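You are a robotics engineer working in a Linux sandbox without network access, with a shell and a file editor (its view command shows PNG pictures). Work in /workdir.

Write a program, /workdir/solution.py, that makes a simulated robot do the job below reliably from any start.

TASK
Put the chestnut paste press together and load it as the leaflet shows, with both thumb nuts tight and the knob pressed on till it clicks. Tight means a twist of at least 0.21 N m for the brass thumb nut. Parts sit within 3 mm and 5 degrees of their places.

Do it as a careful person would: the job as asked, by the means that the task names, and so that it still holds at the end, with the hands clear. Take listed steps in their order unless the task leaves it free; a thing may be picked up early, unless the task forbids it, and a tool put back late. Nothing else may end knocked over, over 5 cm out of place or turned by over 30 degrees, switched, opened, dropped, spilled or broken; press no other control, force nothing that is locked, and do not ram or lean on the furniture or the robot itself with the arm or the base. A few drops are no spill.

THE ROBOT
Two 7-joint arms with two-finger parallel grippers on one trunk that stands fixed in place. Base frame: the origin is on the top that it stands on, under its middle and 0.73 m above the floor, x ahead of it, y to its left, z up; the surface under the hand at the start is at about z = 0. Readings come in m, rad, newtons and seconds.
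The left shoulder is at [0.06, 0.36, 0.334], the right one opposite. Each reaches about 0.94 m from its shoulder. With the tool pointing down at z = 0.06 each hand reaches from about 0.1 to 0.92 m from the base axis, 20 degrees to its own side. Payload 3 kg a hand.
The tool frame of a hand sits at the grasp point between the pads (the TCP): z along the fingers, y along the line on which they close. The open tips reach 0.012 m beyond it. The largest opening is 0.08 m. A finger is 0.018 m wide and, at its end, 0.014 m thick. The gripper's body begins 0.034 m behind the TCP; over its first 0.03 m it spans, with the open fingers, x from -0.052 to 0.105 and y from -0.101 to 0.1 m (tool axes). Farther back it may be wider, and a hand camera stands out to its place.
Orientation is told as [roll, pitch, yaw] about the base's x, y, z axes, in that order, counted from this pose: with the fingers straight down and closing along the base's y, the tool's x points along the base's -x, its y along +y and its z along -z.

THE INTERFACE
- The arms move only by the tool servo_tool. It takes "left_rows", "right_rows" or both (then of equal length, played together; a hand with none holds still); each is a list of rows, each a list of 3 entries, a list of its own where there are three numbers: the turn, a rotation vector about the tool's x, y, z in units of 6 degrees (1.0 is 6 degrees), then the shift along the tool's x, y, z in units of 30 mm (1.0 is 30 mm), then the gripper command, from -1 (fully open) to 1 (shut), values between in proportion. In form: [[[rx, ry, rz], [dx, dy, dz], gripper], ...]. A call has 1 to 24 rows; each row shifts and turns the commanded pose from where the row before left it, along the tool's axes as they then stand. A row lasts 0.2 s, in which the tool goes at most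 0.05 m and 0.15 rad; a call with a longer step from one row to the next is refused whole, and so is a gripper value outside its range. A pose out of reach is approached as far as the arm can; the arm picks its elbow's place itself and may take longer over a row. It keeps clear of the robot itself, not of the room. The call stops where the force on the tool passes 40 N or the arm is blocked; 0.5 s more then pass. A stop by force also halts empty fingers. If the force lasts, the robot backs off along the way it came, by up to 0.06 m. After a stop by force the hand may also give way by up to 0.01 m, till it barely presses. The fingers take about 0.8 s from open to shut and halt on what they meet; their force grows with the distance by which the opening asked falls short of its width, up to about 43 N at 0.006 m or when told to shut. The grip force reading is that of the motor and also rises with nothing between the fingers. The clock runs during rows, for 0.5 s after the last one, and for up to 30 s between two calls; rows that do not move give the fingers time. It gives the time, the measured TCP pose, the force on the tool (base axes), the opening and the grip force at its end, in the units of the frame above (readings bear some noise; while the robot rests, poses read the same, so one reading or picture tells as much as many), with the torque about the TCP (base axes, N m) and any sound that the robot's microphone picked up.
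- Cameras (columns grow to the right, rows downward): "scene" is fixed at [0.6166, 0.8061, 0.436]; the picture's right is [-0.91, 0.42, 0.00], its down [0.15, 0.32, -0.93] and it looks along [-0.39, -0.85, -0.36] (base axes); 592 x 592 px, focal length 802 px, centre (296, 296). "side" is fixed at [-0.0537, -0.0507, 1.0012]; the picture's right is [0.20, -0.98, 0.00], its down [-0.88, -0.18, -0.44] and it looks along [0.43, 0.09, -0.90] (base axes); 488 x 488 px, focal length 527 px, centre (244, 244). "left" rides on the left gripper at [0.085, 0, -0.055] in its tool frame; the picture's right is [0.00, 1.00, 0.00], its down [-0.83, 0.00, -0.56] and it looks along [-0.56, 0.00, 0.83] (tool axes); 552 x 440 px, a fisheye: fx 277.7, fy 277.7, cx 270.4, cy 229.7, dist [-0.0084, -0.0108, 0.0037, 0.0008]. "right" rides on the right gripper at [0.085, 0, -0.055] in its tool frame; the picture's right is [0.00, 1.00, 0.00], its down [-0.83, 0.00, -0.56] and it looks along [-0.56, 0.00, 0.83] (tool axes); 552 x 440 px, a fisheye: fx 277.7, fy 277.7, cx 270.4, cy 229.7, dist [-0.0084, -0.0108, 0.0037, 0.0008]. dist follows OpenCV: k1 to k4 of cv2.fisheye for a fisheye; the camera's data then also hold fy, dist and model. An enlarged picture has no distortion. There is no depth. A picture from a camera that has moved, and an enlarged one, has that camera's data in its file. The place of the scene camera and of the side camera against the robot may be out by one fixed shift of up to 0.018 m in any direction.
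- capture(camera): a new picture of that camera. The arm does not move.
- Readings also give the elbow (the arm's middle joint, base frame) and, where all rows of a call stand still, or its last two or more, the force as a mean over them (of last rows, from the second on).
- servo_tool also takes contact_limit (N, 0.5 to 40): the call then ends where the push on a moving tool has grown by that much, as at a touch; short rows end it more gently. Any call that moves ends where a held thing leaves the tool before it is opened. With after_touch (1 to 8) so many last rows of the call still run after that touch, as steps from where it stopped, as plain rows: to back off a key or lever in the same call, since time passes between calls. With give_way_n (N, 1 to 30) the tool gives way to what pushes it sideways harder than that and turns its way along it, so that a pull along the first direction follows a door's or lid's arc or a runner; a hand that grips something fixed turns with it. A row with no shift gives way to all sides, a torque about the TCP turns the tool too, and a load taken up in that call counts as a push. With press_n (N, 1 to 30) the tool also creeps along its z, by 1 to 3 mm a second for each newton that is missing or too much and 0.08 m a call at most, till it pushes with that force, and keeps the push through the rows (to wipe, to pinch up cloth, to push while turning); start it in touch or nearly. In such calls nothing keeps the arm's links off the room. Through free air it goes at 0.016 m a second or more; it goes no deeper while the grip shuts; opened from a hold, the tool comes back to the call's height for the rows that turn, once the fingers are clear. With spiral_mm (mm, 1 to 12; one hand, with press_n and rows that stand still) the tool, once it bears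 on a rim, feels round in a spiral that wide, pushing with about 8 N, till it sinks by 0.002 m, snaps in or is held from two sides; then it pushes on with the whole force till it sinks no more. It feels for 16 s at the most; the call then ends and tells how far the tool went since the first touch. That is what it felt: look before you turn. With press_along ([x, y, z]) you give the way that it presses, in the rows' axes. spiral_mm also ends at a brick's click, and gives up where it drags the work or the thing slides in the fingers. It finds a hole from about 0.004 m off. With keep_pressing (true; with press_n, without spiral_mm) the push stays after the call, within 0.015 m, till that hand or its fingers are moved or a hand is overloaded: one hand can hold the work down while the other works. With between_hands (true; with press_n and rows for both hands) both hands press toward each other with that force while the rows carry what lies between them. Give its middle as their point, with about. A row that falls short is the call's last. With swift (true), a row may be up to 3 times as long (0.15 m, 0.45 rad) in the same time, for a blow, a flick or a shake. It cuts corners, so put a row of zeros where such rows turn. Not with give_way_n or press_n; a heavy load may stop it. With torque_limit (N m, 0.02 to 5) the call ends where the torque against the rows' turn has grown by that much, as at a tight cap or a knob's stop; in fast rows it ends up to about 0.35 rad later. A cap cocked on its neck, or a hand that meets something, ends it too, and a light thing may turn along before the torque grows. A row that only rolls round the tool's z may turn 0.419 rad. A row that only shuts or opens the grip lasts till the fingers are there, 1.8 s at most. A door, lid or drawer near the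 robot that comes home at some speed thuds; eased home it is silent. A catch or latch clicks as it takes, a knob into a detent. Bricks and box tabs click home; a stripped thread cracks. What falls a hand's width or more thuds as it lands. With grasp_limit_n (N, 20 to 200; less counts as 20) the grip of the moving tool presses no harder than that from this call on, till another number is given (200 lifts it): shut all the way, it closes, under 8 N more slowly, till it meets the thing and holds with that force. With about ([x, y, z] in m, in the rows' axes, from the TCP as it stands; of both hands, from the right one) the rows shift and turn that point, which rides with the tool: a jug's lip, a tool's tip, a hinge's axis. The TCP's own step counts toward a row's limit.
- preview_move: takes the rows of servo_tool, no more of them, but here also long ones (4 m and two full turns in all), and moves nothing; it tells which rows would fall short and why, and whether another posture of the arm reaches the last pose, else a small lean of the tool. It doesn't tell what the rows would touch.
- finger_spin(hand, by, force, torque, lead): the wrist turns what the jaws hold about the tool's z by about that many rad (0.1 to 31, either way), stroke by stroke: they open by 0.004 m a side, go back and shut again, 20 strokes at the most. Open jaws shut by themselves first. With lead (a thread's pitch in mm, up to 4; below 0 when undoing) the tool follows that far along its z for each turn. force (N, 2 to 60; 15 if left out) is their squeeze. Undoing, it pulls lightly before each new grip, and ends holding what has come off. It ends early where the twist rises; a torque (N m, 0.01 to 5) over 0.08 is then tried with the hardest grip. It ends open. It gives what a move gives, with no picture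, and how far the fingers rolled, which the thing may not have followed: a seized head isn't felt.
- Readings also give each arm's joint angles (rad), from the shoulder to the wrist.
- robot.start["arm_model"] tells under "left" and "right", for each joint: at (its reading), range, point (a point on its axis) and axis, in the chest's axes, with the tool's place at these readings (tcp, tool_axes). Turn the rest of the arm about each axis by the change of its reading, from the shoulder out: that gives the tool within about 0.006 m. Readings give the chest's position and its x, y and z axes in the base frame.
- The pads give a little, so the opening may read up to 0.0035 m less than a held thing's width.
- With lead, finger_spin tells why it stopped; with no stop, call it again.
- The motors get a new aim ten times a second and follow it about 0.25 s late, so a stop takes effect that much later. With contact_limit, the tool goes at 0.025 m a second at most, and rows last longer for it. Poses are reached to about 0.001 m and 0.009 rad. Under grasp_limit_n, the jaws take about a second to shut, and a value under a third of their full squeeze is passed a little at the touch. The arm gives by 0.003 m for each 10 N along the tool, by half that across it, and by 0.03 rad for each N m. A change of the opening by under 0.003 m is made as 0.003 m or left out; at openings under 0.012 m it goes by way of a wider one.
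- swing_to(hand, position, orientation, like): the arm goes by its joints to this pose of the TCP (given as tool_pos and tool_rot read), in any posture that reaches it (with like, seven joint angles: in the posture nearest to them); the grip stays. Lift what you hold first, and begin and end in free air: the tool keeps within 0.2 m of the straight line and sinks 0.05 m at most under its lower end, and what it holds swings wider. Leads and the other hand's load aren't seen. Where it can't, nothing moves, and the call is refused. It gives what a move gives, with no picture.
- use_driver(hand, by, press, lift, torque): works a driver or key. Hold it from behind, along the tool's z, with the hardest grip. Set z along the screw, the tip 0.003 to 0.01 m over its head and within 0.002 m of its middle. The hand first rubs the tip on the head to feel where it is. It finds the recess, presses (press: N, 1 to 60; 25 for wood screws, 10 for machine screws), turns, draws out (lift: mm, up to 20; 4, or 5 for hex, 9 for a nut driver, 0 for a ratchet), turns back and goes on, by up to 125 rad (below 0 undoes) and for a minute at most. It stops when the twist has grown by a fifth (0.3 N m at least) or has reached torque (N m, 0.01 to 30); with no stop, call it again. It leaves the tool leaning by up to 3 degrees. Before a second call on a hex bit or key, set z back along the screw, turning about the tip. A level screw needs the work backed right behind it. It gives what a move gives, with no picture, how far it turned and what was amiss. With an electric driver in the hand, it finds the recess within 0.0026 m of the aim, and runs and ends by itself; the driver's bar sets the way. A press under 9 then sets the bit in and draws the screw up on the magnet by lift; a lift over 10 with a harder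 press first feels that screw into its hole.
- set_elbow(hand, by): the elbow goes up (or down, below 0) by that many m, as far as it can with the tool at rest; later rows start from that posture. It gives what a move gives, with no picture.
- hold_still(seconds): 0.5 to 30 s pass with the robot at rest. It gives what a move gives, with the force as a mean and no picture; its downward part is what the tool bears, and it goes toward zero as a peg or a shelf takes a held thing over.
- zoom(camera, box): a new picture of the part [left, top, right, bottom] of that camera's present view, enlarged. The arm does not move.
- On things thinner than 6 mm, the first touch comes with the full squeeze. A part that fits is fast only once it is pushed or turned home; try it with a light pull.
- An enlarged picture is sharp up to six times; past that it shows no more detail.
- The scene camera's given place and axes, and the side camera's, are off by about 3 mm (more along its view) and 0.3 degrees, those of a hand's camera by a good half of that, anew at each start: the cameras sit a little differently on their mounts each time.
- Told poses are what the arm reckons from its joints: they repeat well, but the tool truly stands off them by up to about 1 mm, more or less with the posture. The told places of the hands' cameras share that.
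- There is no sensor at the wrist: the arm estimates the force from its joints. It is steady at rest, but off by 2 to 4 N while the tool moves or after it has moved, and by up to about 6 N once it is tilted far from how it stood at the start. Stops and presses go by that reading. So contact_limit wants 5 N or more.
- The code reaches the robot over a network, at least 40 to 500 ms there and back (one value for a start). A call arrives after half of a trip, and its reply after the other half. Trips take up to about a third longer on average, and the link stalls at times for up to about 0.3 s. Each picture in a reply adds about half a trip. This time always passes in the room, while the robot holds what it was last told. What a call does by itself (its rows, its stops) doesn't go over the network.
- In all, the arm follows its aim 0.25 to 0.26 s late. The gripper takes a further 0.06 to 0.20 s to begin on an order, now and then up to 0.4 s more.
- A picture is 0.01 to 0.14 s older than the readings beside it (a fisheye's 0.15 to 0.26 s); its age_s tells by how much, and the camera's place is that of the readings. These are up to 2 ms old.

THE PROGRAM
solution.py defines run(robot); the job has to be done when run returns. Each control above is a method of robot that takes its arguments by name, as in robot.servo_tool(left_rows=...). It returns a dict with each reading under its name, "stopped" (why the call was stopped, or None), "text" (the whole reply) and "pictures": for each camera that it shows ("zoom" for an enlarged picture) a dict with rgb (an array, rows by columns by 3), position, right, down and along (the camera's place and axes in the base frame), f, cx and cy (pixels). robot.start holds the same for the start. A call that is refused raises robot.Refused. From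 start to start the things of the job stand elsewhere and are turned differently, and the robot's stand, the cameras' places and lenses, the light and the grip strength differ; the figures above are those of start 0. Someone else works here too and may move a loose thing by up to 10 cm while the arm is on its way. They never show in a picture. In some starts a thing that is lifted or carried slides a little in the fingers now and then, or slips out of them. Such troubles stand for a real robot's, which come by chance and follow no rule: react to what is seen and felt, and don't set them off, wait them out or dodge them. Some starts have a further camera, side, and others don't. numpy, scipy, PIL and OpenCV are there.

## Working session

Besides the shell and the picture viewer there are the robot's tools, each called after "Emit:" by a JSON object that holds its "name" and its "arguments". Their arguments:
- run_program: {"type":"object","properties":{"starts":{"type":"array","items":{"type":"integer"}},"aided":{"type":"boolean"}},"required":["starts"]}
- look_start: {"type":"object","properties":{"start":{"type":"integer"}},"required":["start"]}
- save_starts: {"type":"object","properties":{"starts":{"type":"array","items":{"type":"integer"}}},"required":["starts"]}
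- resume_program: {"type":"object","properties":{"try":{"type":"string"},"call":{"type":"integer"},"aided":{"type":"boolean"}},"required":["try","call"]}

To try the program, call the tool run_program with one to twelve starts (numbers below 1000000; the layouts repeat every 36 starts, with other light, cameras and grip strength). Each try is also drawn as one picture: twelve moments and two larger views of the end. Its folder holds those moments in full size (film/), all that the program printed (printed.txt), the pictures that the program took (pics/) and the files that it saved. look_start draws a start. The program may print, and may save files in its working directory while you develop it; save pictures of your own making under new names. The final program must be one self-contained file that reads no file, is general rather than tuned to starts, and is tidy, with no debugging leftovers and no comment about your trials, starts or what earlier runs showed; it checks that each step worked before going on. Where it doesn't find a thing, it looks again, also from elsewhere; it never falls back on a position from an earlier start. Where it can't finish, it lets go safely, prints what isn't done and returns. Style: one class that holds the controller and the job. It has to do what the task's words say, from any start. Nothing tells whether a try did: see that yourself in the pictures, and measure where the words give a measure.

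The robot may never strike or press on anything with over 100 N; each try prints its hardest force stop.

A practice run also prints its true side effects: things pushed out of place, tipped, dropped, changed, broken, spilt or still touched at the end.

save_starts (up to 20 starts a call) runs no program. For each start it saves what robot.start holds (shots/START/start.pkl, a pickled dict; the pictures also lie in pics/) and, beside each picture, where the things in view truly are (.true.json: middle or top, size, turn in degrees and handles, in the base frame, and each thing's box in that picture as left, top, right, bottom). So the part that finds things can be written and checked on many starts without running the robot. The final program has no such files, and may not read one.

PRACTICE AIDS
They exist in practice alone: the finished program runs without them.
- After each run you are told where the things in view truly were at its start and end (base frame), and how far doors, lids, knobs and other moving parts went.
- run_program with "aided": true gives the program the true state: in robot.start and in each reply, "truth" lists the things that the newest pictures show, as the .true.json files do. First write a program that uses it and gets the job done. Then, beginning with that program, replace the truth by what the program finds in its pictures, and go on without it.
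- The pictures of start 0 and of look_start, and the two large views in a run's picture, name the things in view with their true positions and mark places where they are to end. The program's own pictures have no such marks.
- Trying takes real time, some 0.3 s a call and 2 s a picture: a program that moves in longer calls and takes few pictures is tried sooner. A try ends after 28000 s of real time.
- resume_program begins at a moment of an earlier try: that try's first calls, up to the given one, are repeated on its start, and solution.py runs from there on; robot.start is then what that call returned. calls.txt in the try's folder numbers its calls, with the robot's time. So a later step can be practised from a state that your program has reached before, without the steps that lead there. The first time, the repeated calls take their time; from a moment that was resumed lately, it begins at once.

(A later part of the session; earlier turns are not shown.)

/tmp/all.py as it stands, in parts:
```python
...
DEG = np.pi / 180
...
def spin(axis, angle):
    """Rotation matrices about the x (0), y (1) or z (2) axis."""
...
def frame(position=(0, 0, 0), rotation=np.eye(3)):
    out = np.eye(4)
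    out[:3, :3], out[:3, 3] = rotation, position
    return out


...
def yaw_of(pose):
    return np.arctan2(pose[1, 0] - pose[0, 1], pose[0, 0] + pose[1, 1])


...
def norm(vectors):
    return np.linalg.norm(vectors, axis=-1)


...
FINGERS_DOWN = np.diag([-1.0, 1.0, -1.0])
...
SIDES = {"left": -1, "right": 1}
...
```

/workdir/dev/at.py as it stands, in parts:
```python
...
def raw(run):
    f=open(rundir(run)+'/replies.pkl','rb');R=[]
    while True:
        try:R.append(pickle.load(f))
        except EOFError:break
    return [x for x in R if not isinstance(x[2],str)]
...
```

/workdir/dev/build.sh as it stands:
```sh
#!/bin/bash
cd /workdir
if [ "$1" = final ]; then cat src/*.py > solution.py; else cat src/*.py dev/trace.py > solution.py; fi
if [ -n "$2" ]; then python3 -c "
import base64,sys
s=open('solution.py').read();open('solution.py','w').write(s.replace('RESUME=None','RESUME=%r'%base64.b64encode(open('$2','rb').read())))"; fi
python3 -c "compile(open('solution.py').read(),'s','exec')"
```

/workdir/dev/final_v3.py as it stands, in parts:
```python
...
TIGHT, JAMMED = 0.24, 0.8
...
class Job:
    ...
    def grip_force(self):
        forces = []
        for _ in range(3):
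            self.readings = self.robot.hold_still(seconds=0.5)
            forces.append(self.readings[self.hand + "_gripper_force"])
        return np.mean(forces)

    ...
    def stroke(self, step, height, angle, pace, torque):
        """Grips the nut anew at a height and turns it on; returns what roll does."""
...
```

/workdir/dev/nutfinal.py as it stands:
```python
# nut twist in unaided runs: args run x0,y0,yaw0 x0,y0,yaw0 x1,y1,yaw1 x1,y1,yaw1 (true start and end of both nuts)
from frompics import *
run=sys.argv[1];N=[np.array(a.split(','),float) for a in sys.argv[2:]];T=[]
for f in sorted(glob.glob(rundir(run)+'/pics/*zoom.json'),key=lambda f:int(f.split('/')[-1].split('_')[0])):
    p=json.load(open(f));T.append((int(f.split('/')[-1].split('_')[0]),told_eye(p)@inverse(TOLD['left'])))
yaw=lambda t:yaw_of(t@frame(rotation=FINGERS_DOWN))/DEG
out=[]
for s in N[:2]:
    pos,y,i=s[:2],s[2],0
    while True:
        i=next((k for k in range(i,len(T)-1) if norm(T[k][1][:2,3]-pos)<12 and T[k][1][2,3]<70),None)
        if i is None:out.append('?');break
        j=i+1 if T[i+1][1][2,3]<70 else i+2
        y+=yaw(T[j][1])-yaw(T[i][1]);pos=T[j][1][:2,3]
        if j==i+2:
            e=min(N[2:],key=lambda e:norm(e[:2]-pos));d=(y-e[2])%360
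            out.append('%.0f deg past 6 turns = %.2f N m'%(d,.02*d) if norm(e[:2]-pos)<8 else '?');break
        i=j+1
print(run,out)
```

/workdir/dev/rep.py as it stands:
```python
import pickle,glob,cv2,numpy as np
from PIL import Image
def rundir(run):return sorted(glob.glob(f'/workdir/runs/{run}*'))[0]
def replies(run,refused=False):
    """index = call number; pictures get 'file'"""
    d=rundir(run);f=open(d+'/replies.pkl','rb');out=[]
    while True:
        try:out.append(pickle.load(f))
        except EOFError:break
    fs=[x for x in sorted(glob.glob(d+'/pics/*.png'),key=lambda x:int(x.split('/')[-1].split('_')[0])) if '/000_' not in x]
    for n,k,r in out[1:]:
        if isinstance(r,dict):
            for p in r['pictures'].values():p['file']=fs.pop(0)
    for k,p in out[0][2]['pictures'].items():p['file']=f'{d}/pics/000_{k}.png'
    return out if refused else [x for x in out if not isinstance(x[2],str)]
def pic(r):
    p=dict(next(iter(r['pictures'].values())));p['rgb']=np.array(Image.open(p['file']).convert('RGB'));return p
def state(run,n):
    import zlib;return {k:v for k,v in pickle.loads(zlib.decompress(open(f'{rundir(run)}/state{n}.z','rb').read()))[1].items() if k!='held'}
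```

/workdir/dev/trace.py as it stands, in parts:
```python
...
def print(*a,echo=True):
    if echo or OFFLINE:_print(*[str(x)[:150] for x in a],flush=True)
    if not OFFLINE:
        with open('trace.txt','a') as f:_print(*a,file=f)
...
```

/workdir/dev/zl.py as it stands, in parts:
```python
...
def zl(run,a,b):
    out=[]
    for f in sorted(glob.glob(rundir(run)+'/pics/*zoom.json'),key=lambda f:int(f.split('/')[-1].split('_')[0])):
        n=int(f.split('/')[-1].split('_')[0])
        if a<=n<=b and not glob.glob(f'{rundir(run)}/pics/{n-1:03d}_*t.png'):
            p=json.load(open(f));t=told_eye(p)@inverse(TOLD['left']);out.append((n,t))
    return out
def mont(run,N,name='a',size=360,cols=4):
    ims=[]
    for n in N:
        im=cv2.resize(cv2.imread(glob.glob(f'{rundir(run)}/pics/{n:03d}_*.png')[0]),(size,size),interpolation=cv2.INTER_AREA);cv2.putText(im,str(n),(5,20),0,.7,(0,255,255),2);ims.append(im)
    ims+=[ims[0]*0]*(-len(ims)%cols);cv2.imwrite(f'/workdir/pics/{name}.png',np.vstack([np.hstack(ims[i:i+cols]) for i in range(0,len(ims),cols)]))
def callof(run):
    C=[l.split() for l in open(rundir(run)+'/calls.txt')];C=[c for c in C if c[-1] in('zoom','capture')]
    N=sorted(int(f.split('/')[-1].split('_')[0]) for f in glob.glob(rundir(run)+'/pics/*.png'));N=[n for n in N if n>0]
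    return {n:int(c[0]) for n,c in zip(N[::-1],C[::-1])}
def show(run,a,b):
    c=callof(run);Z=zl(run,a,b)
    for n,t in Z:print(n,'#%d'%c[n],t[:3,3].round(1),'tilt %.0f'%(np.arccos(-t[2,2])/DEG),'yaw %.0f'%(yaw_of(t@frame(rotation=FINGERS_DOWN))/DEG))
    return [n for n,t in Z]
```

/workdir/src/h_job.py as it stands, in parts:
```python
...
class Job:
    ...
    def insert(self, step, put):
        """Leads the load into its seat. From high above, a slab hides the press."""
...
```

View /workdir/pics/a.png

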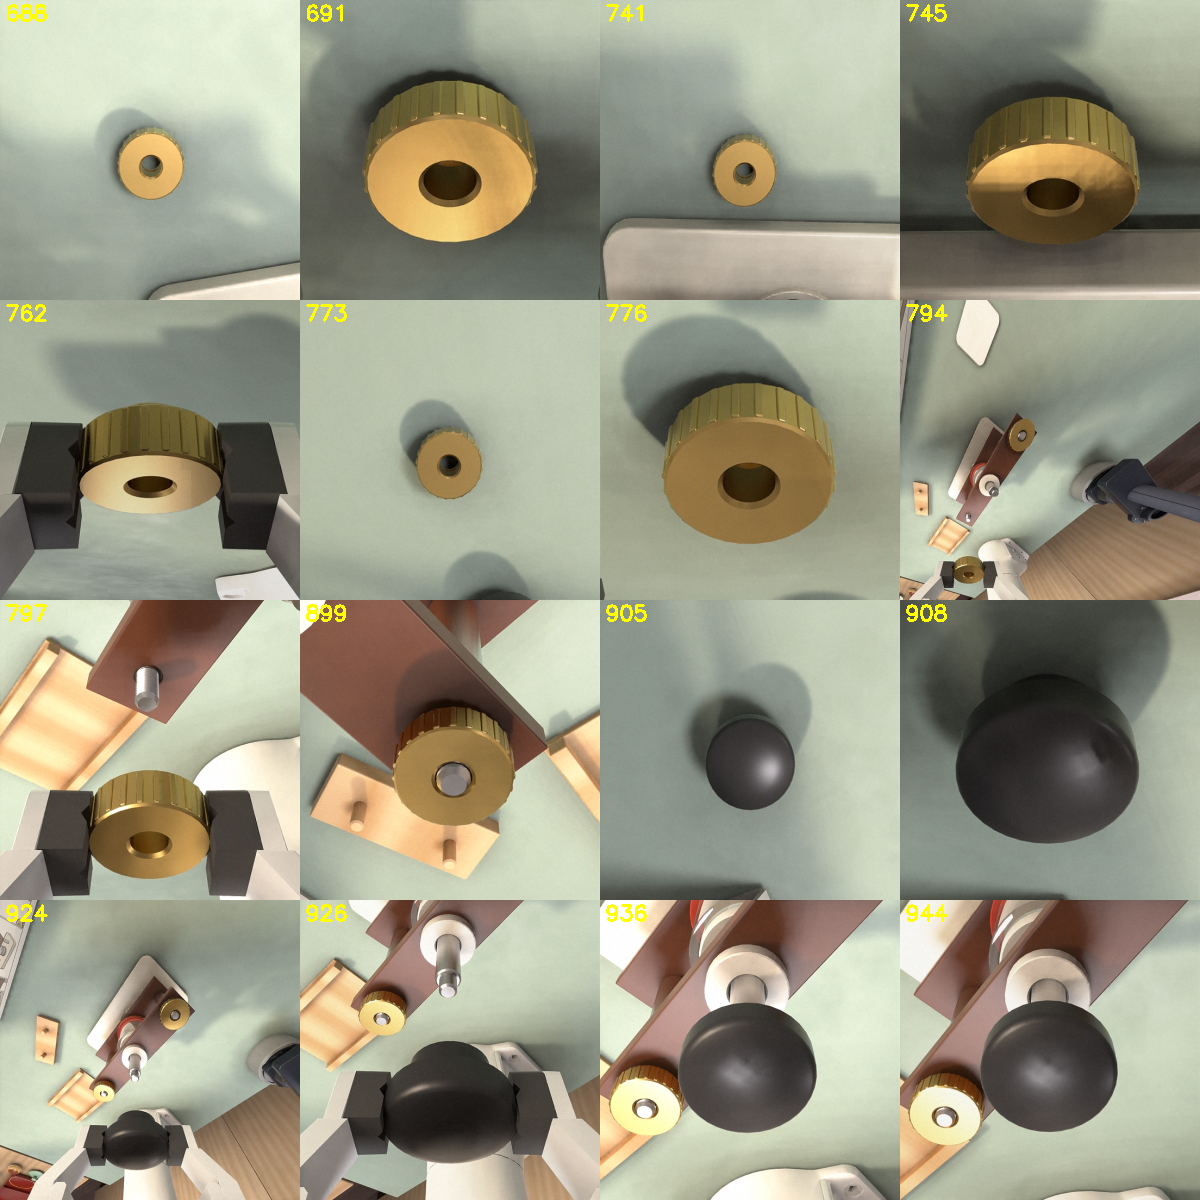

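```bash
cd /workdir; cat > solution.py <<'EOF'
import numpy as np
def run(robot):
    row=[[[0,0,0],[0,0,0],1]]
    robot.servo_tool(left_rows=row,right_rows=row)
    R=[robot.hold_still(seconds=.5) for _ in range(3)]
    print('F',[(h,np.mean([r[h+'_gripper_force'] for r in R]).round(1).item(),R[0][h+'_opening']) for h in('left','right')])
EOF
cat > /tmp/bias.py <<'EOF'
import sys;sys.path.insert(0,'/workdir/dev')
from at import *
import subprocess
for run in sys.argv[1:]:
    R=raw(run);N=lambda r:[t for t in r.get('truth',[]) if 'thumb' in t['name']]
    a=next(N(r[2]) for r in R if len(N(r[2]))==2);b=next(N(r[2]) for r in R[::-1] if len(N(r[2]))==2)
    subprocess.run(['python3','nutfinal.py',run,*['%.0f,%.0f,%.0f'%(t['centre'][0]*1000,t['centre'][1]*1000,t['yaw']) for t in a+b]])
EOF
cd dev; (timeout 100 python3 /tmp/bias.py 057_start73 055_start52 060_start56 060_start79 > /tmp/b1.txt 2>&1 & timeout 100 python3 /tmp/bias.py 058_start74 054_start72 054_start49 058_start77 > /tmp/b2.txt 2>&1; wait); cat /tmp/b1.txt /tmp/b2.txt | cut -c1-150
```

```text
057_start73 ['13 deg past 6 turns = 0.25 N m', '?']
055_start52 ['15 deg past 6 turns = 0.30 N m', '17 deg past 6 turns = 0.34 N m']
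060_start56 ['15 deg past 6 turns = 0.30 N m', '17 deg past 6 turns = 0.33 N m']
060_start79 ['15 deg past 6 turns = 0.30 N m', '10 deg past 6 turns = 0.20 N m']
058_start74 ['21 deg past 6 turns = 0.42 N m', '16 deg past 6 turns = 0.33 N m']
054_start72 ['20 deg past 6 turns = 0.40 N m', '21 deg past 6 turns = 0.41 N m']
054_start49 ['14 deg past 6 turns = 0.27 N m', '13 deg past 6 turns = 0.27 N m']
058_start77 ['40 deg past 6 turns = 0.79 N m', '19 deg past 6 turns = 0.38 N m']
```

Emit:
{"name": "run_program", "arguments": {"starts": [25,28,31], "aided": true}}

```text
start 25: the program ran to its end; ended at 5 s after 4 calls; force stops 0; side effects: none; picture: runs/066_start25/film.png
truly, at the start (base frame, m): press base middle [0.333, -0.012, 0.089], turned -89.0 degrees; catch cup middle [0.209, -0.099, 0.01], turned 171.0 degrees; barrel shelf middle [0.25, 0.156, 0.019], turned -21.0 degrees; perforated die middle [0.42, -0.443, 0.015], turned -92.0 degrees; red seal ring middle [0.165, -0.009, 0.004], turned -162.0 degrees; clear barrel middle [0.197, -0.22, 0.025], turned 167.0 degrees; chestnut paste roll middle [0.3, -0.352, 0.018], turned -153.0 degrees; piston middle [0.484, -0.294, 0.043], turned 3.0 degrees; long sleeve middle [0.415, 0.225, 0.053], turned -78.0 degrees; long sleeve middle [0.426, 0.17, 0.053], turned -78.0 degrees; top bar middle [0.28, 0.237, 0.02], turned -21.0 degrees; guide bush middle [0.072, -0.099, 0.009], turned -179.0 degrees; brass thumb nut middle [0.326, -0.243, 0.007], turned 91.0 degrees; brass thumb nut middle [0.047, -0.154, 0.007], turned 11.0 degrees; round knob middle [0.222, -0.35, 0.013], turned -158.0 degrees; press leaflet middle [0.575, -0.019, 0.133], turned -93.0 degrees
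truly, at the end (base frame, m): press base middle [0.333, -0.012, 0.089], turned -89.0 degrees; catch cup middle [0.209, -0.099, 0.01], turned 171.0 degrees; barrel shelf middle [0.25, 0.156, 0.019], turned -21.0 degrees; perforated die middle [0.42, -0.443, 0.015], turned -92.0 degrees; red seal ring middle [0.165, -0.009, 0.004], turned -162.0 degrees; clear barrel middle [0.197, -0.22, 0.025], turned 167.0 degrees; chestnut paste roll middle [0.3, -0.352, 0.018], turned -153.0 degrees; piston middle [0.484, -0.294, 0.043], turned 3.0 degrees; long sleeve middle [0.415, 0.225, 0.053], turned -78.0 degrees; long sleeve middle [0.426, 0.17, 0.053], turned -78.0 degrees; top bar middle [0.28, 0.237, 0.02], turned -21.0 degrees; guide bush middle [0.072, -0.099, 0.009], turned -179.0 degrees; brass thumb nut middle [0.326, -0.243, 0.007], turned 91.0 degrees; brass thumb nut middle [0.047, -0.154, 0.007], turned 11.0 degrees; round knob middle [0.222, -0.35, 0.013], turned -158.0 degrees; press leaflet middle [0.575, -0.019, 0.133], turned -93.0 degrees
F [('left', 19.4, 0.0), ('right', 19.7, 0.0)]

start 28: the program ran to its end; ended at 6 s after 4 calls; force stops 0; side effects: none; picture: runs/066_start28/film.png
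truly, at the start (base frame, m): press base middle [0.37, 0.282, 0.089], turned 95.0 degrees; catch cup middle [0.309, -0.034, 0.01], turned -179.0 degrees; barrel shelf middle [0.218, 0.465, 0.019], turned -19.0 degrees; perforated die middle [0.163, -0.045, 0.015], turned -149.0 degrees; red seal ring middle [0.166, 0.251, 0.004], turned -111.0 degrees; clear barrel middle [0.416, 0.059, 0.025], turned 115.0 degrees; chestnut paste roll middle [0.26, 0.365, 0.018], turned -162.0 degrees; piston middle [0.24, 0.057, 0.043], turned -88.0 degrees; long sleeve middle [0.38, 0.546, 0.053], turned -73.0 degrees; long sleeve middle [0.396, 0.492, 0.053], turned -73.0 degrees; top bar middle [0.246, 0.546, 0.02], turned -19.0 degrees; guide bush middle [0.112, 0.112, 0.009], turned 168.0 degrees; brass thumb nut middle [0.38, -0.113, 0.007], turned -153.0 degrees; brass thumb nut middle [0.184, 0.032, 0.007], turned -148.0 degrees; round knob middle [0.46, -0.052, 0.013], turned 73.0 degrees; peg block middle [0.388, 0.519, 0.015], turned -73.0 degrees
truly, at the end (base frame, m): press base middle [0.37, 0.282, 0.089], turned 95.0 degrees; catch cup middle [0.309, -0.034, 0.01], turned -179.0 degrees; barrel shelf middle [0.218, 0.465, 0.019], turned -19.0 degrees; perforated die middle [0.163, -0.045, 0.015], turned -149.0 degrees; red seal ring middle [0.166, 0.251, 0.004], turned -111.0 degrees; clear barrel middle [0.416, 0.059, 0.025], turned 115.0 degrees; chestnut paste roll middle [0.26, 0.365, 0.018], turned -162.0 degrees; piston middle [0.24, 0.057, 0.043], turned -88.0 degrees; long sleeve middle [0.38, 0.546, 0.053], turned -73.0 degrees; long sleeve middle [0.396, 0.492, 0.053], turned -73.0 degrees; top bar middle [0.246, 0.546, 0.02], turned -19.0 degrees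; guide bush middle [0.112, 0.112, 0.009], turned 168.0 degrees; brass thumb nut middle [0.38, -0.113, 0.007], turned -153.0 degrees; brass thumb nut middle [0.184, 0.032, 0.007], turned -148.0 degrees; round knob middle [0.46, -0.052, 0.013], turned 73.0 degrees; peg block middle [0.388, 0.519, 0.015], turned -73.0 degrees
F [('left', 21.9, 0.0), ('right', 21.9, 0.0)]

start 31: the program ran to its end; ended at 7 s after 4 calls; force stops 0; side effects: none; picture: runs/066_start31/film.png
truly, at the start (base frame, m): press base middle [0.32, 0.28, 0.089], turned 31.0 degrees; catch cup middle [0.52, 0.017, 0.01], turned -40.0 degrees; barrel shelf middle [0.234, 0.465, 0.019], turned 15.0 degrees; perforated die middle [0.374, -0.101, 0.015], turned 60.0 degrees; red seal ring middle [0.241, 0.093, 0.004], turned 100.0 degrees; clear barrel middle [0.183, -0.138, 0.025], turned 160.0 degrees; chestnut paste roll middle [0.326, 0.127, 0.018], turned 70.0 degrees; piston middle [0.084, 0.108, 0.043], turned -123.0 degrees; long sleeve middle [0.391, 0.56, 0.053], turned -109.0 degrees; long sleeve middle [0.374, 0.507, 0.053], turned -109.0 degrees; top bar middle [0.211, 0.548, 0.02], turned 15.0 degrees; guide bush middle [0.1, -0.052, 0.009], turned -9.0 degrees; brass thumb nut middle [0.298, -0.036, 0.007], turned -3.0 degrees; brass thumb nut middle [0.116, 0.016, 0.007], turned -47.0 degrees; round knob middle [0.398, 0.025, 0.013], turned 153.0 degrees; paste board middle [0.406, 0.115, 0.002], turned -90.0 degrees
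truly, at the end (base frame, m): press base middle [0.32, 0.28, 0.089], turned 31.0 degrees; catch cup middle [0.52, 0.017, 0.01], turned -40.0 degrees; barrel shelf middle [0.234, 0.465, 0.019], turned 15.0 degrees; perforated die middle [0.374, -0.101, 0.015], turned 60.0 degrees; red seal ring middle [0.241, 0.093, 0.004], turned 100.0 degrees; clear barrel middle [0.183, -0.138, 0.025], turned 160.0 degrees; chestnut paste roll middle [0.326, 0.127, 0.018], turned 70.0 degrees; piston middle [0.084, 0.108, 0.043], turned -123.0 degrees; long sleeve middle [0.391, 0.56, 0.053], turned -109.0 degrees; long sleeve middle [0.374, 0.507, 0.053], turned -109.0 degrees; top bar middle [0.211, 0.548, 0.02], turned 15.0 degrees; guide bush middle [0.1, -0.052, 0.009], turned -9.0 degrees; brass thumb nut middle [0.298, -0.036, 0.007], turned -3.0 degrees; brass thumb nut middle [0.116, 0.016, 0.007], turned -47.0 degrees; round knob middle [0.398, 0.025, 0.013], turned 153.0 degrees; paste board middle [0.406, 0.115, 0.002], turned -90.0 degrees
F [('left', 18.9, 0.0), ('right', 18.5, 0.0)]
```

```bash
cd /workdir; cp dev/final_v3.py solution.py
```

```text
(no output)
```

```bash
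cd /workdir; dev/py <<'EOF'
from at import *
for run in ['057_start73','055_start52','060_start56','060_start79','057_start84','058_start74','054_start72']:
    R=raw(run);out=[]
    for h in SIDES:
        F=np.array([(r[h+'_opening']*1000,r[h+'_gripper_force']) for _,k,r in R[-160:] if h+'_rows' in k and k[h+'_rows'][0][2]==1]).reshape(-1,2)
        for lo,hi in((-1,1),(25,28),(35,39)):
            m=(F[:,0]>lo)&(F[:,0]<hi)
            if m.any():out.append('%s w%d %.1f'%(h[0],hi,F[m,1].mean()))
    print(run,out)
EOF
```

```text
Traceback (most recent call last):
  File "/tmp/snipep14.py", line 6, in <module>
    F=np.array([(r[h+'_opening']*1000,r[h+'_gripper_force']) for _,k,r in R[-160:] if h+'_rows' in k and k[h+'_rows'][0][2]==1]).reshape(-1,2)
                 ~^^^^^^^^^^^^^^
KeyError: 'left_opening'
```

```bash
cd /workdir; dev/py <<'EOF'
from at import *
for run in ['057_start73','055_start52','060_start56','060_start79','057_start84','058_start74','054_start72']:
    R=raw(run);out=[]
    for h in SIDES:
        F=np.array([(r[h+'_opening']*1000,r[h+'_gripper_force']) for n,k,r in R[-160:] if n=='servo_tool' and h+'_rows' in k and k[h+'_rows'][0][2]==1]).reshape(-1,2)
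        for lo,hi in((-1,1),(25,28),(35,39)):
            m=(F[:,0]>lo)&(F[:,0]<hi)
            if m.any():out.append('%s w%d %.1f'%(h[0],hi,F[m,1].mean()))
    print(run,out)
EOF
```

```text
057_start73 ['l w1 18.8', 'l w28 24.0', 'l w39 24.0']
055_start52 ['l w1 15.6', 'l w39 25.9']
060_start56 ['r w1 20.6', 'r w28 27.0', 'r w39 27.0']
060_start79 ['l w1 22.8', 'l w28 29.0', 'l w39 28.6']
057_start84 ['l w28 31.0', 'r w1 22.4', 'r w39 30.8']
058_start74 ['l w1 29.4', 'l w39 42.9', 'r w28 33.0']
054_start72 ['r w1 27.2', 'r w28 35.0', 'r w39 34.9']
```

```bash
cd /workdir; dev/e <<'EOF'
sub('H','''            if firm == 3:
''','''            if firm == 3:
                for _ in range(int(1.5 * (STRONG_GRIP - self.grip_force()))):
                    self.stroke(step, height, 0.5, 0.05, JAMMED)
''')
sub('H','''well before the thread would suffer."""''','''well before the thread would suffer.
        The weaker the grip, the more such strokes follow at the end."""''')
sub('H','''SHORTEST_STROKE = 0.35
''','''SHORTEST_STROKE = 0.35
STRONG_GRIP = 32
''')
EOF
dev/build.sh final; awk 'length>120' solution.py; cp solution.py dev/final_v4.py; diff dev/final_v3.py solution.py
```

```text
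1296a1297
> STRONG_GRIP = 32
2074c2075,2076
<         in which the pads slip, which they do past tight and well before the thread would suffer."""
---
>         in which the pads slip, which they do past tight and well before the thread would suffer.
>         The weaker the grip, the more such strokes follow at the end."""
2083a2086,2087
>                 for _ in range(int(1.5 * (STRONG_GRIP - self.grip_force()))):
>                     self.stroke(step, height, 0.5, 0.05, JAMMED)
```

Emit:
{"name": "run_program", "arguments": {"starts": [65,66,67,64], "aided": false}}

```text
start 65: the program ran to its end; ended at 1572 s after 1049 calls; force stops 0; side effects: none; picture: runs/067_start65/film.png
truly, at the start (base frame, m): press base middle [0.306, 0.08, 0.089], turned -90.0 degrees; catch cup middle [0.18, -0.069, 0.01], turned 110.0 degrees; barrel shelf middle [0.245, 0.273, 0.019], turned -25.0 degrees; perforated die middle [0.277, -0.339, 0.015], turned 129.0 degrees; red seal ring middle [0.323, -0.12, 0.004], turned -31.0 degrees; clear barrel middle [0.055, -0.105, 0.025], turned 82.0 degrees; chestnut paste roll middle [0.38, -0.24, 0.018], turned 159.0 degrees; piston middle [0.183, -0.331, 0.043], turned -19.0 degrees; long sleeve middle [0.412, 0.242, 0.053], turned -83.0 degrees; long sleeve middle [0.419, 0.186, 0.053], turned -83.0 degrees; top bar middle [0.282, 0.351, 0.02], turned -25.0 degrees; guide bush middle [0.124, -0.21, 0.009], turned 78.0 degrees; brass thumb nut middle [0.166, 0.096, 0.007], turned 132.0 degrees; brass thumb nut middle [0.519, -0.264, 0.007], turned -141.0 degrees; round knob middle [0.428, 0.006, 0.013], turned -133.0 degrees; press leaflet middle [0.592, 0.062, 0.133], turned -87.0 degrees
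truly, at the end (base frame, m): press base middle [0.306, 0.08, 0.089], turned -90.0 degrees; catch cup middle [0.306, 0.079, 0.028], turned 80.0 degrees; barrel shelf middle [0.305, 0.081, 0.066], turned -90.0 degrees; perforated die middle [0.305, 0.081, 0.077], turned -111.0 degrees; red seal ring middle [0.305, 0.082, 0.081], turned 9.0 degrees; clear barrel middle [0.305, 0.082, 0.11], turned -58.0 degrees; chestnut paste roll middle [0.305, 0.084, 0.109], turned -178.0 degrees; piston middle [0.305, 0.082, 0.169], turned -70.0 degrees; long sleeve middle [0.306, 0.017, 0.111], turned -113.0 degrees; long sleeve middle [0.306, 0.142, 0.111], turned -24.0 degrees; top bar middle [0.306, 0.081, 0.157], turned 90.0 degrees; guide bush middle [0.305, 0.081, 0.161], turned 96.0 degrees; brass thumb nut middle [0.306, 0.142, 0.169], turned 164.0 degrees; brass thumb nut middle [0.306, 0.018, 0.169], turned -159.0 degrees; round knob middle [0.305, 0.082, 0.215], turned 78.0 degrees
cup: the cup is not where it was

start 66: the program ran to its end; ended at 1829 s after 1203 calls; force stops 0; side effects: none; picture: runs/067_start66/film.png
truly, at the start (base frame, m): press base middle [0.22, 0.248, 0.089], turned 179.0 degrees; catch cup middle [0.273, -0.024, 0.01], turned 97.0 degrees; barrel shelf middle [0.252, 0.47, 0.019], turned 32.0 degrees; perforated die middle [0.303, 0.078, 0.015], turned 35.0 degrees; red seal ring middle [0.035, 0.088, 0.004], turned -3.0 degrees; clear barrel middle [0.217, 0.347, 0.025], turned 177.0 degrees; chestnut paste roll middle [0.374, 0.201, 0.018], turned 71.0 degrees; piston middle [0.386, 0.341, 0.043], turned 57.0 degrees; long sleeve middle [0.382, 0.569, 0.053], turned -67.0 degrees; long sleeve middle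 [0.404, 0.518, 0.053], turned -67.0 degrees; top bar middle [0.207, 0.543, 0.02], turned 32.0 degrees; guide bush middle [0.333, -0.121, 0.009], turned 115.0 degrees; brass thumb nut middle [0.19, -0.088, 0.007], turned 101.0 degrees; brass thumb nut middle [0.402, -0.021, 0.007], turned 120.0 degrees; round knob middle [0.401, -0.112, 0.013], turned 97.0 degrees; peg block middle [0.393, 0.543, 0.015], turned -67.0 degrees
truly, at the end (base frame, m): press base middle [0.238, 0.216, 0.089], turned 158.0 degrees; catch cup middle [0.239, 0.215, 0.028], turned 85.0 degrees; barrel shelf middle [0.239, 0.215, 0.066], turned -22.0 degrees; perforated die middle [0.239, 0.215, 0.077], turned 33.0 degrees; red seal ring middle [0.239, 0.215, 0.081], turned -134.0 degrees; clear barrel middle [0.238, 0.214, 0.11], turned 126.0 degrees; chestnut paste roll middle [0.237, 0.215, 0.109], turned 59.0 degrees; piston middle [0.239, 0.215, 0.169], turned 104.0 degrees; long sleeve middle [0.181, 0.239, 0.111], turned -9.0 degrees; long sleeve middle [0.296, 0.192, 0.111], turned -148.0 degrees; top bar middle [0.239, 0.215, 0.157], turned -22.0 degrees; guide bush middle [0.239, 0.215, 0.161], turned -178.0 degrees; brass thumb nut middle [0.296, 0.192, 0.169], turned 64.0 degrees; brass thumb nut middle [0.181, 0.239, 0.169], turned -158.0 degrees; round knob middle [0.239, 0.215, 0.215], turned -155.0 degrees
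truly, parts that move: window sash turns from 0 (shut) to 80 (open) degrees: 0 at the start, 0 to 0 on the way, 0 at the end

start 67: the program ran to its end; ended at 1536 s after 955 calls; force stops 0; side effects: none; picture: runs/067_start67/film.png
truly, at the start (base frame, m): press base middle [0.32, 0.28, 0.089], turned 31.0 degrees; catch cup middle [0.52, 0.018, 0.01], turned -40.0 degrees; barrel shelf middle [0.234, 0.465, 0.019], turned 15.0 degrees; perforated die middle [0.374, -0.101, 0.015], turned 60.0 degrees; red seal ring middle [0.241, 0.093, 0.004], turned 100.0 degrees; clear barrel middle [0.183, -0.138, 0.025], turned 160.0 degrees; chestnut paste roll middle [0.326, 0.127, 0.018], turned 70.0 degrees; piston middle [0.084, 0.108, 0.043], turned -123.0 degrees; long sleeve middle [0.391, 0.56, 0.053], turned -109.0 degrees; long sleeve middle [0.374, 0.507, 0.053], turned -109.0 degrees; top bar middle [0.211, 0.548, 0.02], turned 15.0 degrees; guide bush middle [0.1, -0.052, 0.009], turned -9.0 degrees; brass thumb nut middle [0.298, -0.035, 0.007], turned -3.0 degrees; brass thumb nut middle [0.116, 0.016, 0.007], turned -47.0 degrees; round knob middle [0.398, 0.025, 0.013], turned 153.0 degrees; paste board middle [0.406, 0.115, 0.002], turned -90.0 degrees
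truly, at the end (base frame, m): press base middle [0.32, 0.279, 0.089], turned 31.0 degrees; catch cup middle [0.321, 0.279, 0.028], turned 10.0 degrees; barrel shelf middle [0.321, 0.279, 0.066], turned -149.0 degrees; perforated die middle [0.32, 0.278, 0.077], turned 81.0 degrees; red seal ring middle [0.32, 0.278, 0.081], turned -108.0 degrees; clear barrel middle [0.321, 0.278, 0.11], turned -139.0 degrees; chestnut paste roll middle [0.319, 0.279, 0.109], turned -20.0 degrees; piston middle [0.321, 0.279, 0.169], turned 156.0 degrees; long sleeve middle [0.268, 0.247, 0.111], turned -39.0 degrees; long sleeve middle [0.373, 0.311, 0.111], turned -21.0 degrees; top bar middle [0.321, 0.279, 0.157], turned 31.0 degrees; guide bush middle [0.321, 0.279, 0.161], turned -18.0 degrees; brass thumb nut middle [0.267, 0.247, 0.169], turned -49.0 degrees; brass thumb nut middle [0.373, 0.311, 0.169], turned -165.0 degrees; round knob middle [0.321, 0.279, 0.215], turned 174.0 degrees
truly, parts that move: window sash turns from 0 (shut) to 80 (open) degrees: 0 at the start, 0 to 0 on the way, 0 at the end

start 64: the program ran to its end; ended at 1461 s after 933 calls; force stops 0; side effects: none; picture: runs/067_start64/film.png
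truly, at the start (base frame, m): press base middle [0.37, 0.282, 0.089], turned 95.0 degrees; catch cup middle [0.309, -0.034, 0.01], turned -179.0 degrees; barrel shelf middle [0.218, 0.465, 0.019], turned -19.0 degrees; perforated die middle [0.163, -0.045, 0.015], turned -149.0 degrees; red seal ring middle [0.166, 0.251, 0.004], turned -111.0 degrees; clear barrel middle [0.416, 0.059, 0.025], turned 115.0 degrees; chestnut paste roll middle [0.26, 0.365, 0.018], turned -162.0 degrees; piston middle [0.24, 0.057, 0.043], turned -88.0 degrees; long sleeve middle [0.38, 0.546, 0.053], turned -73.0 degrees; long sleeve middle [0.396, 0.492, 0.053], turned -73.0 degrees; top bar middle [0.246, 0.546, 0.02], turned -19.0 degrees; guide bush middle [0.112, 0.112, 0.009], turned 168.0 degrees; brass thumb nut middle [0.38, -0.113, 0.007], turned -153.0 degrees; brass thumb nut middle [0.184, 0.032, 0.007], turned -148.0 degrees; round knob middle [0.46, -0.052, 0.013], turned 73.0 degrees; paste board middle [0.402, 0.111, 0.002], turned -85.0 degrees
truly, at the end (base frame, m): press base middle [0.375, 0.282, 0.089], turned 92.0 degrees; catch cup middle [0.374, 0.282, 0.028], turned 133.0 degrees; barrel shelf middle [0.375, 0.282, 0.066], turned -89.0 degrees; perforated die middle [0.376, 0.281, 0.077], turned 132.0 degrees; red seal ring middle [0.375, 0.28, 0.081], turned -131.0 degrees; clear barrel middle [0.375, 0.28, 0.11], turned 46.0 degrees; chestnut paste roll middle [0.376, 0.28, 0.109], turned 49.0 degrees; piston middle [0.376, 0.281, 0.169], turned 173.0 degrees; long sleeve middle [0.377, 0.221, 0.111], turned -81.0 degrees; long sleeve middle [0.374, 0.344, 0.111], turned 163.0 degrees; top bar middle [0.376, 0.282, 0.157], turned -89.0 degrees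; guide bush middle [0.376, 0.281, 0.161], turned -1.0 degrees; brass thumb nut middle [0.373, 0.344, 0.169], turned -173.0 degrees; brass thumb nut middle [0.377, 0.22, 0.169], turned 148.0 degrees; round knob middle [0.376, 0.281, 0.215], turned 147.0 degrees
truly, parts that move: window sash turns from 0 (shut) to 80 (open) degrees: 0 at the start, 0 to 0 on the way, 0 at the end
```

```bash
cd /workdir; cat > dev/pastes.py <<'EOF'
import sys;sys.path.insert(0,'/workdir/dev')
from at import *
import os
def P(r,h):return frame(1000*np.array(r[h+'_tool_pos']),Rotation.from_euler('xyz',r[h+'_tool_rot']).as_matrix()@FINGERS_DOWN)
def C(r,k):return next((np.array(t['centre'])*1000 for t in r.get('truth',[]) if k in t['name']),None)
f=lambda v:'(%4.1f %4.1f)'%tuple(v[:2])
for run in sys.argv[1:]:
    if not os.path.exists(rundir(run)+'/replies.pkl'):continue
    R=[x for x in raw(run) if x[0]=='servo_tool' and all(C(x[2],k) is not None for k in('paste roll','press base','clear barrel','perforated','barrel shelf'))]
    n=next((n for n,(_,k,r) in enumerate(R) if abs(C(r,'paste roll')[2]-109)<3 and norm((C(r,'paste roll')-C(r,'press base'))[:2])<8),None)
    if not n:continue
    h='left' if 'left_rows' in R[n][1] else 'right';a,b,e=R[n-1][2],R[n][2],R[-1][2];p=P(a,h)
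    A=spin(2,yaw_of(p@frame(rotation=FINGERS_DOWN)));d=lambda r,k,j='press base':(C(r,k)-C(r,j))@A
    print(run[:3]+run[9:].rjust(3),h[0],'tilt %3.0f'%(np.arcsin(-(p[:3,2]@A)[0])/DEG),'z%.0f'%C(a,'paste roll')[2],'held',f(d(a,'paste roll')),'fell',f(d(b,'paste roll')),'end',f(d(e,'paste roll')),'| barrel',f(d(b,'clear barrel')),f(d(e,'clear barrel')),'die',f(d(e,'perforated')),'shelf',f(d(e,'barrel shelf')))
EOF
cd dev; (python3 pastes.py $(cd ../runs; ls -d 04[6-9]* 05[0-4]*) > /tmp/k1.txt 2>&1 & python3 pastes.py $(cd ../runs; ls -d 05[5-8]* 060*) > /tmp/k2.txt 2>&1; wait); cat /tmp/k1.txt /tmp/k2.txt | cut -c1-170; grep -n '"barrel"\|"paste"\|"die"\|"piston"' ../src/c_parts.py | head -12 | cut -c1-170
```

```text
046 10 r tilt   0 z130 held ( 0.0  0.0) fell ( 0.0  0.0) end (-0.5 -0.9) | barrel (-0.9  0.5) (-1.4 -0.4) die (-1.4 -0.4) shelf (-0.5 -0.9)
046 12 r tilt   1 z130 held ( 0.7  1.2) fell ( 0.7  1.2) end ( 0.7  1.2) | barrel (-0.3  1.0) ( 1.0  0.3) die ( 0.0  0.0) shelf ( 0.3 -1.0)
046 14 l tilt   1 z131 held (-0.3  1.0) fell (-0.3  1.0) end (-0.3  1.0) | barrel (-1.2  0.7) (-0.6  1.9) die (-0.3  1.0) shelf (-0.3  1.0)
047 15 l tilt   1 z130 held (-0.8 -1.2) fell (-0.8 -1.2) end (-0.8 -1.2) | barrel (-1.0 -0.2) (-1.0 -0.2) die (-1.2  0.8) shelf (-0.2  1.0)
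047 17 l tilt  -1 z131 held (-0.9  0.3) fell ( 0.3  0.9) end ( 0.0  0.0) | barrel (-0.6  1.3) (-0.6  1.3) die ( 0.3  0.9) shelf ( 0.3  0.9)
047 18 r tilt   0 z129 held ( 0.8  1.2) fell ( 0.7  2.1) end ( 0.7  2.1) | barrel (-0.2  1.0) (-0.2  1.0) die (-0.2  1.0) shelf ( 0.0  0.0)
047 19 l tilt  -1 z130 held (-1.0 -0.2) fell (-1.0 -0.2) end (-0.8 -1.2) | barrel (-0.8 -1.2) (-0.8 -1.2) die (-0.8 -1.2) shelf ( 0.0  0.0)
048 39 r tilt  -1 z130 held (-1.8  1.3) fell ( 0.2  1.0) end ( 1.2  0.8) | barrel (-0.8  1.2) ( 0.2  1.0) die ( 0.0  0.0) shelf ( 0.0  0.0)
048 40 l tilt   0 z130 held ( 0.6  0.8) fell ( 0.6  0.8) end ( 0.6  0.8) | barrel ( 1.4  0.3) ( 1.1  1.7) die ( 0.6  0.8) shelf (-0.8  0.6)
048 41 l tilt   0 z130 held ( 1.5 -3.3) fell ( 1.5 -3.3) end ( 0.6 -2.8) | barrel (-0.7 -3.1) (-0.7 -3.1) die (-0.2 -2.2) shelf (-0.5 -0.9)
048 43 l tilt  -0 z131 held (-0.7 -0.7) fell ( 0.0  0.0) end (-0.7 -0.7) | barrel (-0.0 -1.4) (-0.7 -0.7) die (-0.0 -1.4) shelf ( 0.7 -0.7)
049 15 l tilt   0 z131 held (-1.3 -0.6) fell (-2.2 -0.3) end (-2.2 -0.3) | barrel (-1.6 -1.6) (-1.6 -1.6) die (-1.3 -0.6) shelf (-0.3 -1.0)
049 16 r tilt  -1 z130 held ( 1.9 -1.1) fell ( 1.1 -1.7) end ( 1.1 -1.7) | barrel (-0.3 -1.4) (-0.3 -1.4) die ( 0.2 -2.2) shelf ( 0.5 -0.8)
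049 38 r tilt  -1 z130 held ( 0.8 -2.1) fell ( 0.8 -2.1) end ( 0.8 -2.1) | barrel (-0.2 -2.0) (-0.2 -2.0) die ( 0.9 -1.1) shelf (-0.1 -1.0)
049 42 r tilt  -2 z130 held (-2.0  0.1) fell (-0.9  1.1) end (-1.0  0.1) | barrel (-2.0  0.1) (-1.1 -0.9) die (-1.1 -0.9) shelf (-1.1 -0.9)
052 48 r tilt  -1 z130 held ( 0.9  0.4) fell ( 0.9  0.4) end ( 0.9  0.4) | barrel (-0.9 -0.4) (-0.9 -0.4) die (-0.9 -0.4) shelf (-0.9 -0.4)
052 50 l tilt   1 z130 held ( 0.0  0.0) fell ( 0.0  0.0) end ( 0.0  0.0) | barrel (-0.7  0.7) (-0.7  0.7) die (-0.7 -0.7) shelf ( 0.0  0.0)
052 53 l tilt   1 z130 held ( 0.0  0.0) fell ( 0.0  0.0) end ( 0.0  0.0) | barrel ( 0.0  0.0) ( 0.0  0.0) die (-0.9 -0.3) shelf (-0.6 -1.3)
054 49 r tilt   1 z130 held ( 1.0  0.0) fell ( 1.0  0.0) end ( 2.0  0.0) | barrel ( 0.0 -1.0) ( 1.0  0.0) die ( 1.0 -1.0) shelf ( 1.0  0.0)
054 55 l tilt   1 z130 held ( 1.1  0.8) fell ( 1.1  0.8) end ( 2.1  0.7) | barrel ( 1.1  0.8) ( 2.3  1.7) die ( 2.1  0.7) shelf ( 1.1  0.8)
054 72 l tilt  -0 z130 held ( 0.3  0.9) fell ( 2.2  0.2) end ( 2.2  0.2) | barrel ( 1.9 -0.7) ( 1.9 -0.7) die ( 2.2  0.2) shelf ( 1.3  0.6)
055 38 r tilt  -0 z131 held (-0.2 -1.4) fell ( 1.2 -1.6) end ( 1.2 -1.6) | barrel ( 0.4 -2.2) ( 0.4 -2.2) die (-0.2 -1.4) shelf ( 0.0  0.0)
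055 42 r tilt  -1 z130 held ( 0.4 -0.9) fell ( 1.3 -0.4) end ( 0.4 -0.9) | barrel (-0.4 -1.3) (-0.4 -1.3) die (-0.4 -1.3) shelf (-0.4 -1.3)
055 52 r tilt   1 z130 held ( 1.0 -0.1) fell ( 0.9 -1.1) end ( 0.0  0.0) | barrel ( 1.0 -0.1) ( 1.1  0.9) die ( 0.0  0.0) shelf ( 0.0  0.0)
056 55 l tilt  -1 z131 held (-0.8  0.6) fell ( 1.4  0.1) end ( 1.4  0.1) | barrel ( 0.6  0.8) ( 0.0  0.0) die ( 0.6  0.8) shelf (-0.1  1.4)
056 75 r tilt   0 z131 held ( 0.9 -0.5) fell ( 0.9 -0.5) end ( 1.7 -1.0) | barrel (-0.4  1.4) ( 0.5  0.9) die ( 0.0  0.0) shelf ( 0.0  0.0)
056 76 l tilt  -0 z130 held ( 1.7 -1.5) fell ( 0.7 -1.2) end ( 1.0 -0.2) | barrel (-0.5 -1.9) (-1.2 -0.7) die (-1.2 -0.7) shelf (-1.0  0.2)
057 55 l tilt   0 z131 held ( 0.9 -0.3) fell ( 0.9 -0.3) end ( 0.6 -1.3) | barrel ( 0.3  0.9) ( 0.0  0.0) die (-0.3 -0.9) shelf (-0.3 -0.9)
057 73 l tilt  -1 z131 held (-2.0 -1.0) fell (-1.0 -1.0) end ( 1.0 -2.0) | barrel (-2.0 -1.0) ( 0.0  0.0) die (-1.0  1.0) shelf ( 0.0  0.0)
057 78 r tilt   0 z129 held ( 1.0  0.3) fell ( 1.0  0.3) end ( 1.0  0.3) | barrel (-0.3  1.0) (-0.3  1.0) die (-0.3  1.0) shelf ( 0.0  0.0)
057 84 r tilt   0 z130 held ( 0.0  0.0) fell ( 0.0  0.0) end (-0.9 -0.4) | barrel (-0.9 -0.4) (-0.9 -0.4) die (-1.3  0.5) shelf ( 0.0  0.0)
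058 55 l tilt   0 z130 held ( 2.2 -0.6) fell ( 1.2 -0.8) end ( 2.3 -1.6) | barrel ( 0.2 -1.0) ( 0.4 -2.0) die ( 0.2 -1.0) shelf ( 0.2 -1.0)
058 74 r tilt   1 z131 held (-1.4  0.2) fell ( 0.8  0.6) end ( 0.2  1.4) | barrel (-0.8 -0.6) (-1.4  0.2) die (-1.4  0.2) shelf (-0.8 -0.6)
058 77 l tilt   1 z130 held ( 1.0 -0.0) fell ( 1.0 -0.0) end ( 1.0  1.0) | barrel ( 1.0 -1.0) ( 0.0  0.0) die ( 0.0  1.0) shelf ( 0.0  1.0)
058 81 r tilt  -1 z131 held (-0.9 -0.5) fell ( 1.8 -1.3) end (-0.5  0.9) | barrel (-0.4 -1.4) (-0.9 -0.5) die (-0.4 -1.4) shelf ( 0.5 -0.9)
060 23 r tilt  -1 z131 held (-0.9 -0.3) fell ( 0.3 -0.9) end ( 0.3 -0.9) | barrel (-0.9 -0.3) (-0.9 -0.3) die (-0.9 -0.3) shelf ( 0.0  0.0)
060 56 r tilt  -2 z130 held ( 0.0  0.0) fell ( 0.0  0.0) end ( 1.2 -0.7) | barrel (-1.2  0.7) ( 0.0  0.0) die ( 0.0  0.0) shelf ( 0.0  0.0)
060 79 l tilt   1 z130 held ( 0.2 -1.4) fell ( 0.2 -1.4) end ( 0.2 -1.4) | barrel ( 1.0 -2.0) ( 1.0 -2.0) die ( 0.2 -1.4) shelf (-0.6 -0.8)
060 80 r tilt   0 z129 held ( 0.0  0.0) fell ( 0.4 -0.9) end ( 0.9  0.4) | barrel (-0.5 -1.3) (-0.5 -1.3) die (-0.9 -0.4) shelf (-0.4  0.9)
72:    "die": turned_part((0, 0), (17.5, 0), (17.5, 8.5), (27.1, 8.5), (27.1, 15.5), (26.5, 16), (19.6, 16),
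76:    "barrel": turned_part((20.35, 0), (24.7, 0), (24.7, 50), (20.35, 50)),
77:    "paste": turned_part((0, 0), (17.1, 0), (18.4, 1.3), (18.4, 34), (17.4, 35), (0, 35)),
78:    "piston": turned_part((0, 0), (19.1, 0), (19.5, 0.7), (19.5, 11.3), (18.7, 12.2), (6.05, 12.2),
118:    leaflet_step("die", 62, [("shelf", 70)], 39, 17),
119:    leaflet_step("ring", 78, [("die", 92)], 7, 1.5, spots=((0, -23.2), (0, 23.2)), short=13.5),
120:    leaflet_step("barrel", 85, [("die", 92)], 49.2, 33),
121:    leaflet_step("paste", 92, [("barrel", 135)], 36.8, 25, short=20),
122:    leaflet_step("piston", 127, [("barrel", 135)], 12, 57, short=1),
126:    leaflet_step("bush", 152, [("piston", 212), ("piston", 202), ("bar", 162)], 30, 10.5, short=7),
129:    leaflet_step("knob", 203, [("piston", 212)], 38, 5, short=2),
133:SIDE_GRIPS = {"cup": [(16, 54)], "die": [(14, 54)], "barrel": [(34, 49.2)], "paste": [(22, 36.8)],
```

```bash
cd /workdir/dev; (python3 nutfinal.py 067_start65 166,96,132 519,-264,-141 306,142,164 306,18,-159
python3 nutfinal.py 067_start66 190,-88,101 402,-21,120 296,192,64 181,239,-158) &
python3 nutfinal.py 067_start67 298,-35,-3 116,16,-47 267,247,-49 373,311,-165
python3 nutfinal.py 067_start64 380,-113,-153 184,32,-148 373,344,-173 377,220,148; wait
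cd ..; dev/py <<'EOF'
from zl import *
c=callof('067_start65');Z=zl('067_start65',250,520)
i=next(k for k,(n,t) in enumerate(Z) if norm(t[:2,3]-(380,-240))<15)
N=show('067_start65',Z[i-1][0],Z[i+10][0]);mont('067_start65',N,'a',330,4)
EOF
```

```text
067_start67 ['18 deg past 6 turns = 0.35 N m', '19 deg past 6 turns = 0.39 N m']
067_start65 ['18 deg past 6 turns = 0.36 N m', '18 deg past 6 turns = 0.36 N m']
067_start64 ['?', '19 deg past 6 turns = 0.37 N m']
067_start66 ['16 deg past 6 turns = 0.31 N m', '16 deg past 6 turns = 0.33 N m']
318 #283 [305.   80.8 199.6] tilt 0 yaw -50
324 #289 [ 378.9 -237.4  304.8] tilt 0 yaw -100
327 #292 [ 378.5 -238.7   73. ] tilt 0 yaw -100
356 #320 [304.3  80.3 304.8] tilt 0 yaw -80
360 #323 [305.   81.  216.7] tilt 0 yaw -80
371 #334 [303.8  81.3 211.5] tilt 1 yaw -80
379 #341 [ 185.7 -327.3  336.9] tilt 30 yaw -170
382 #344 [ 185.1 -329.   121.9] tilt 30 yaw -170
397 #358 [ 241.7 -182.1  111.3] tilt 30 yaw 130
409 #370 [ 240.  -179.7  337.3] tilt 0 yaw -100
413 #373 [ 239.1 -179.1  122.4] tilt 0 yaw -100
428 #388 [304.8  80.7 337.3] tilt 0 yaw -90
```

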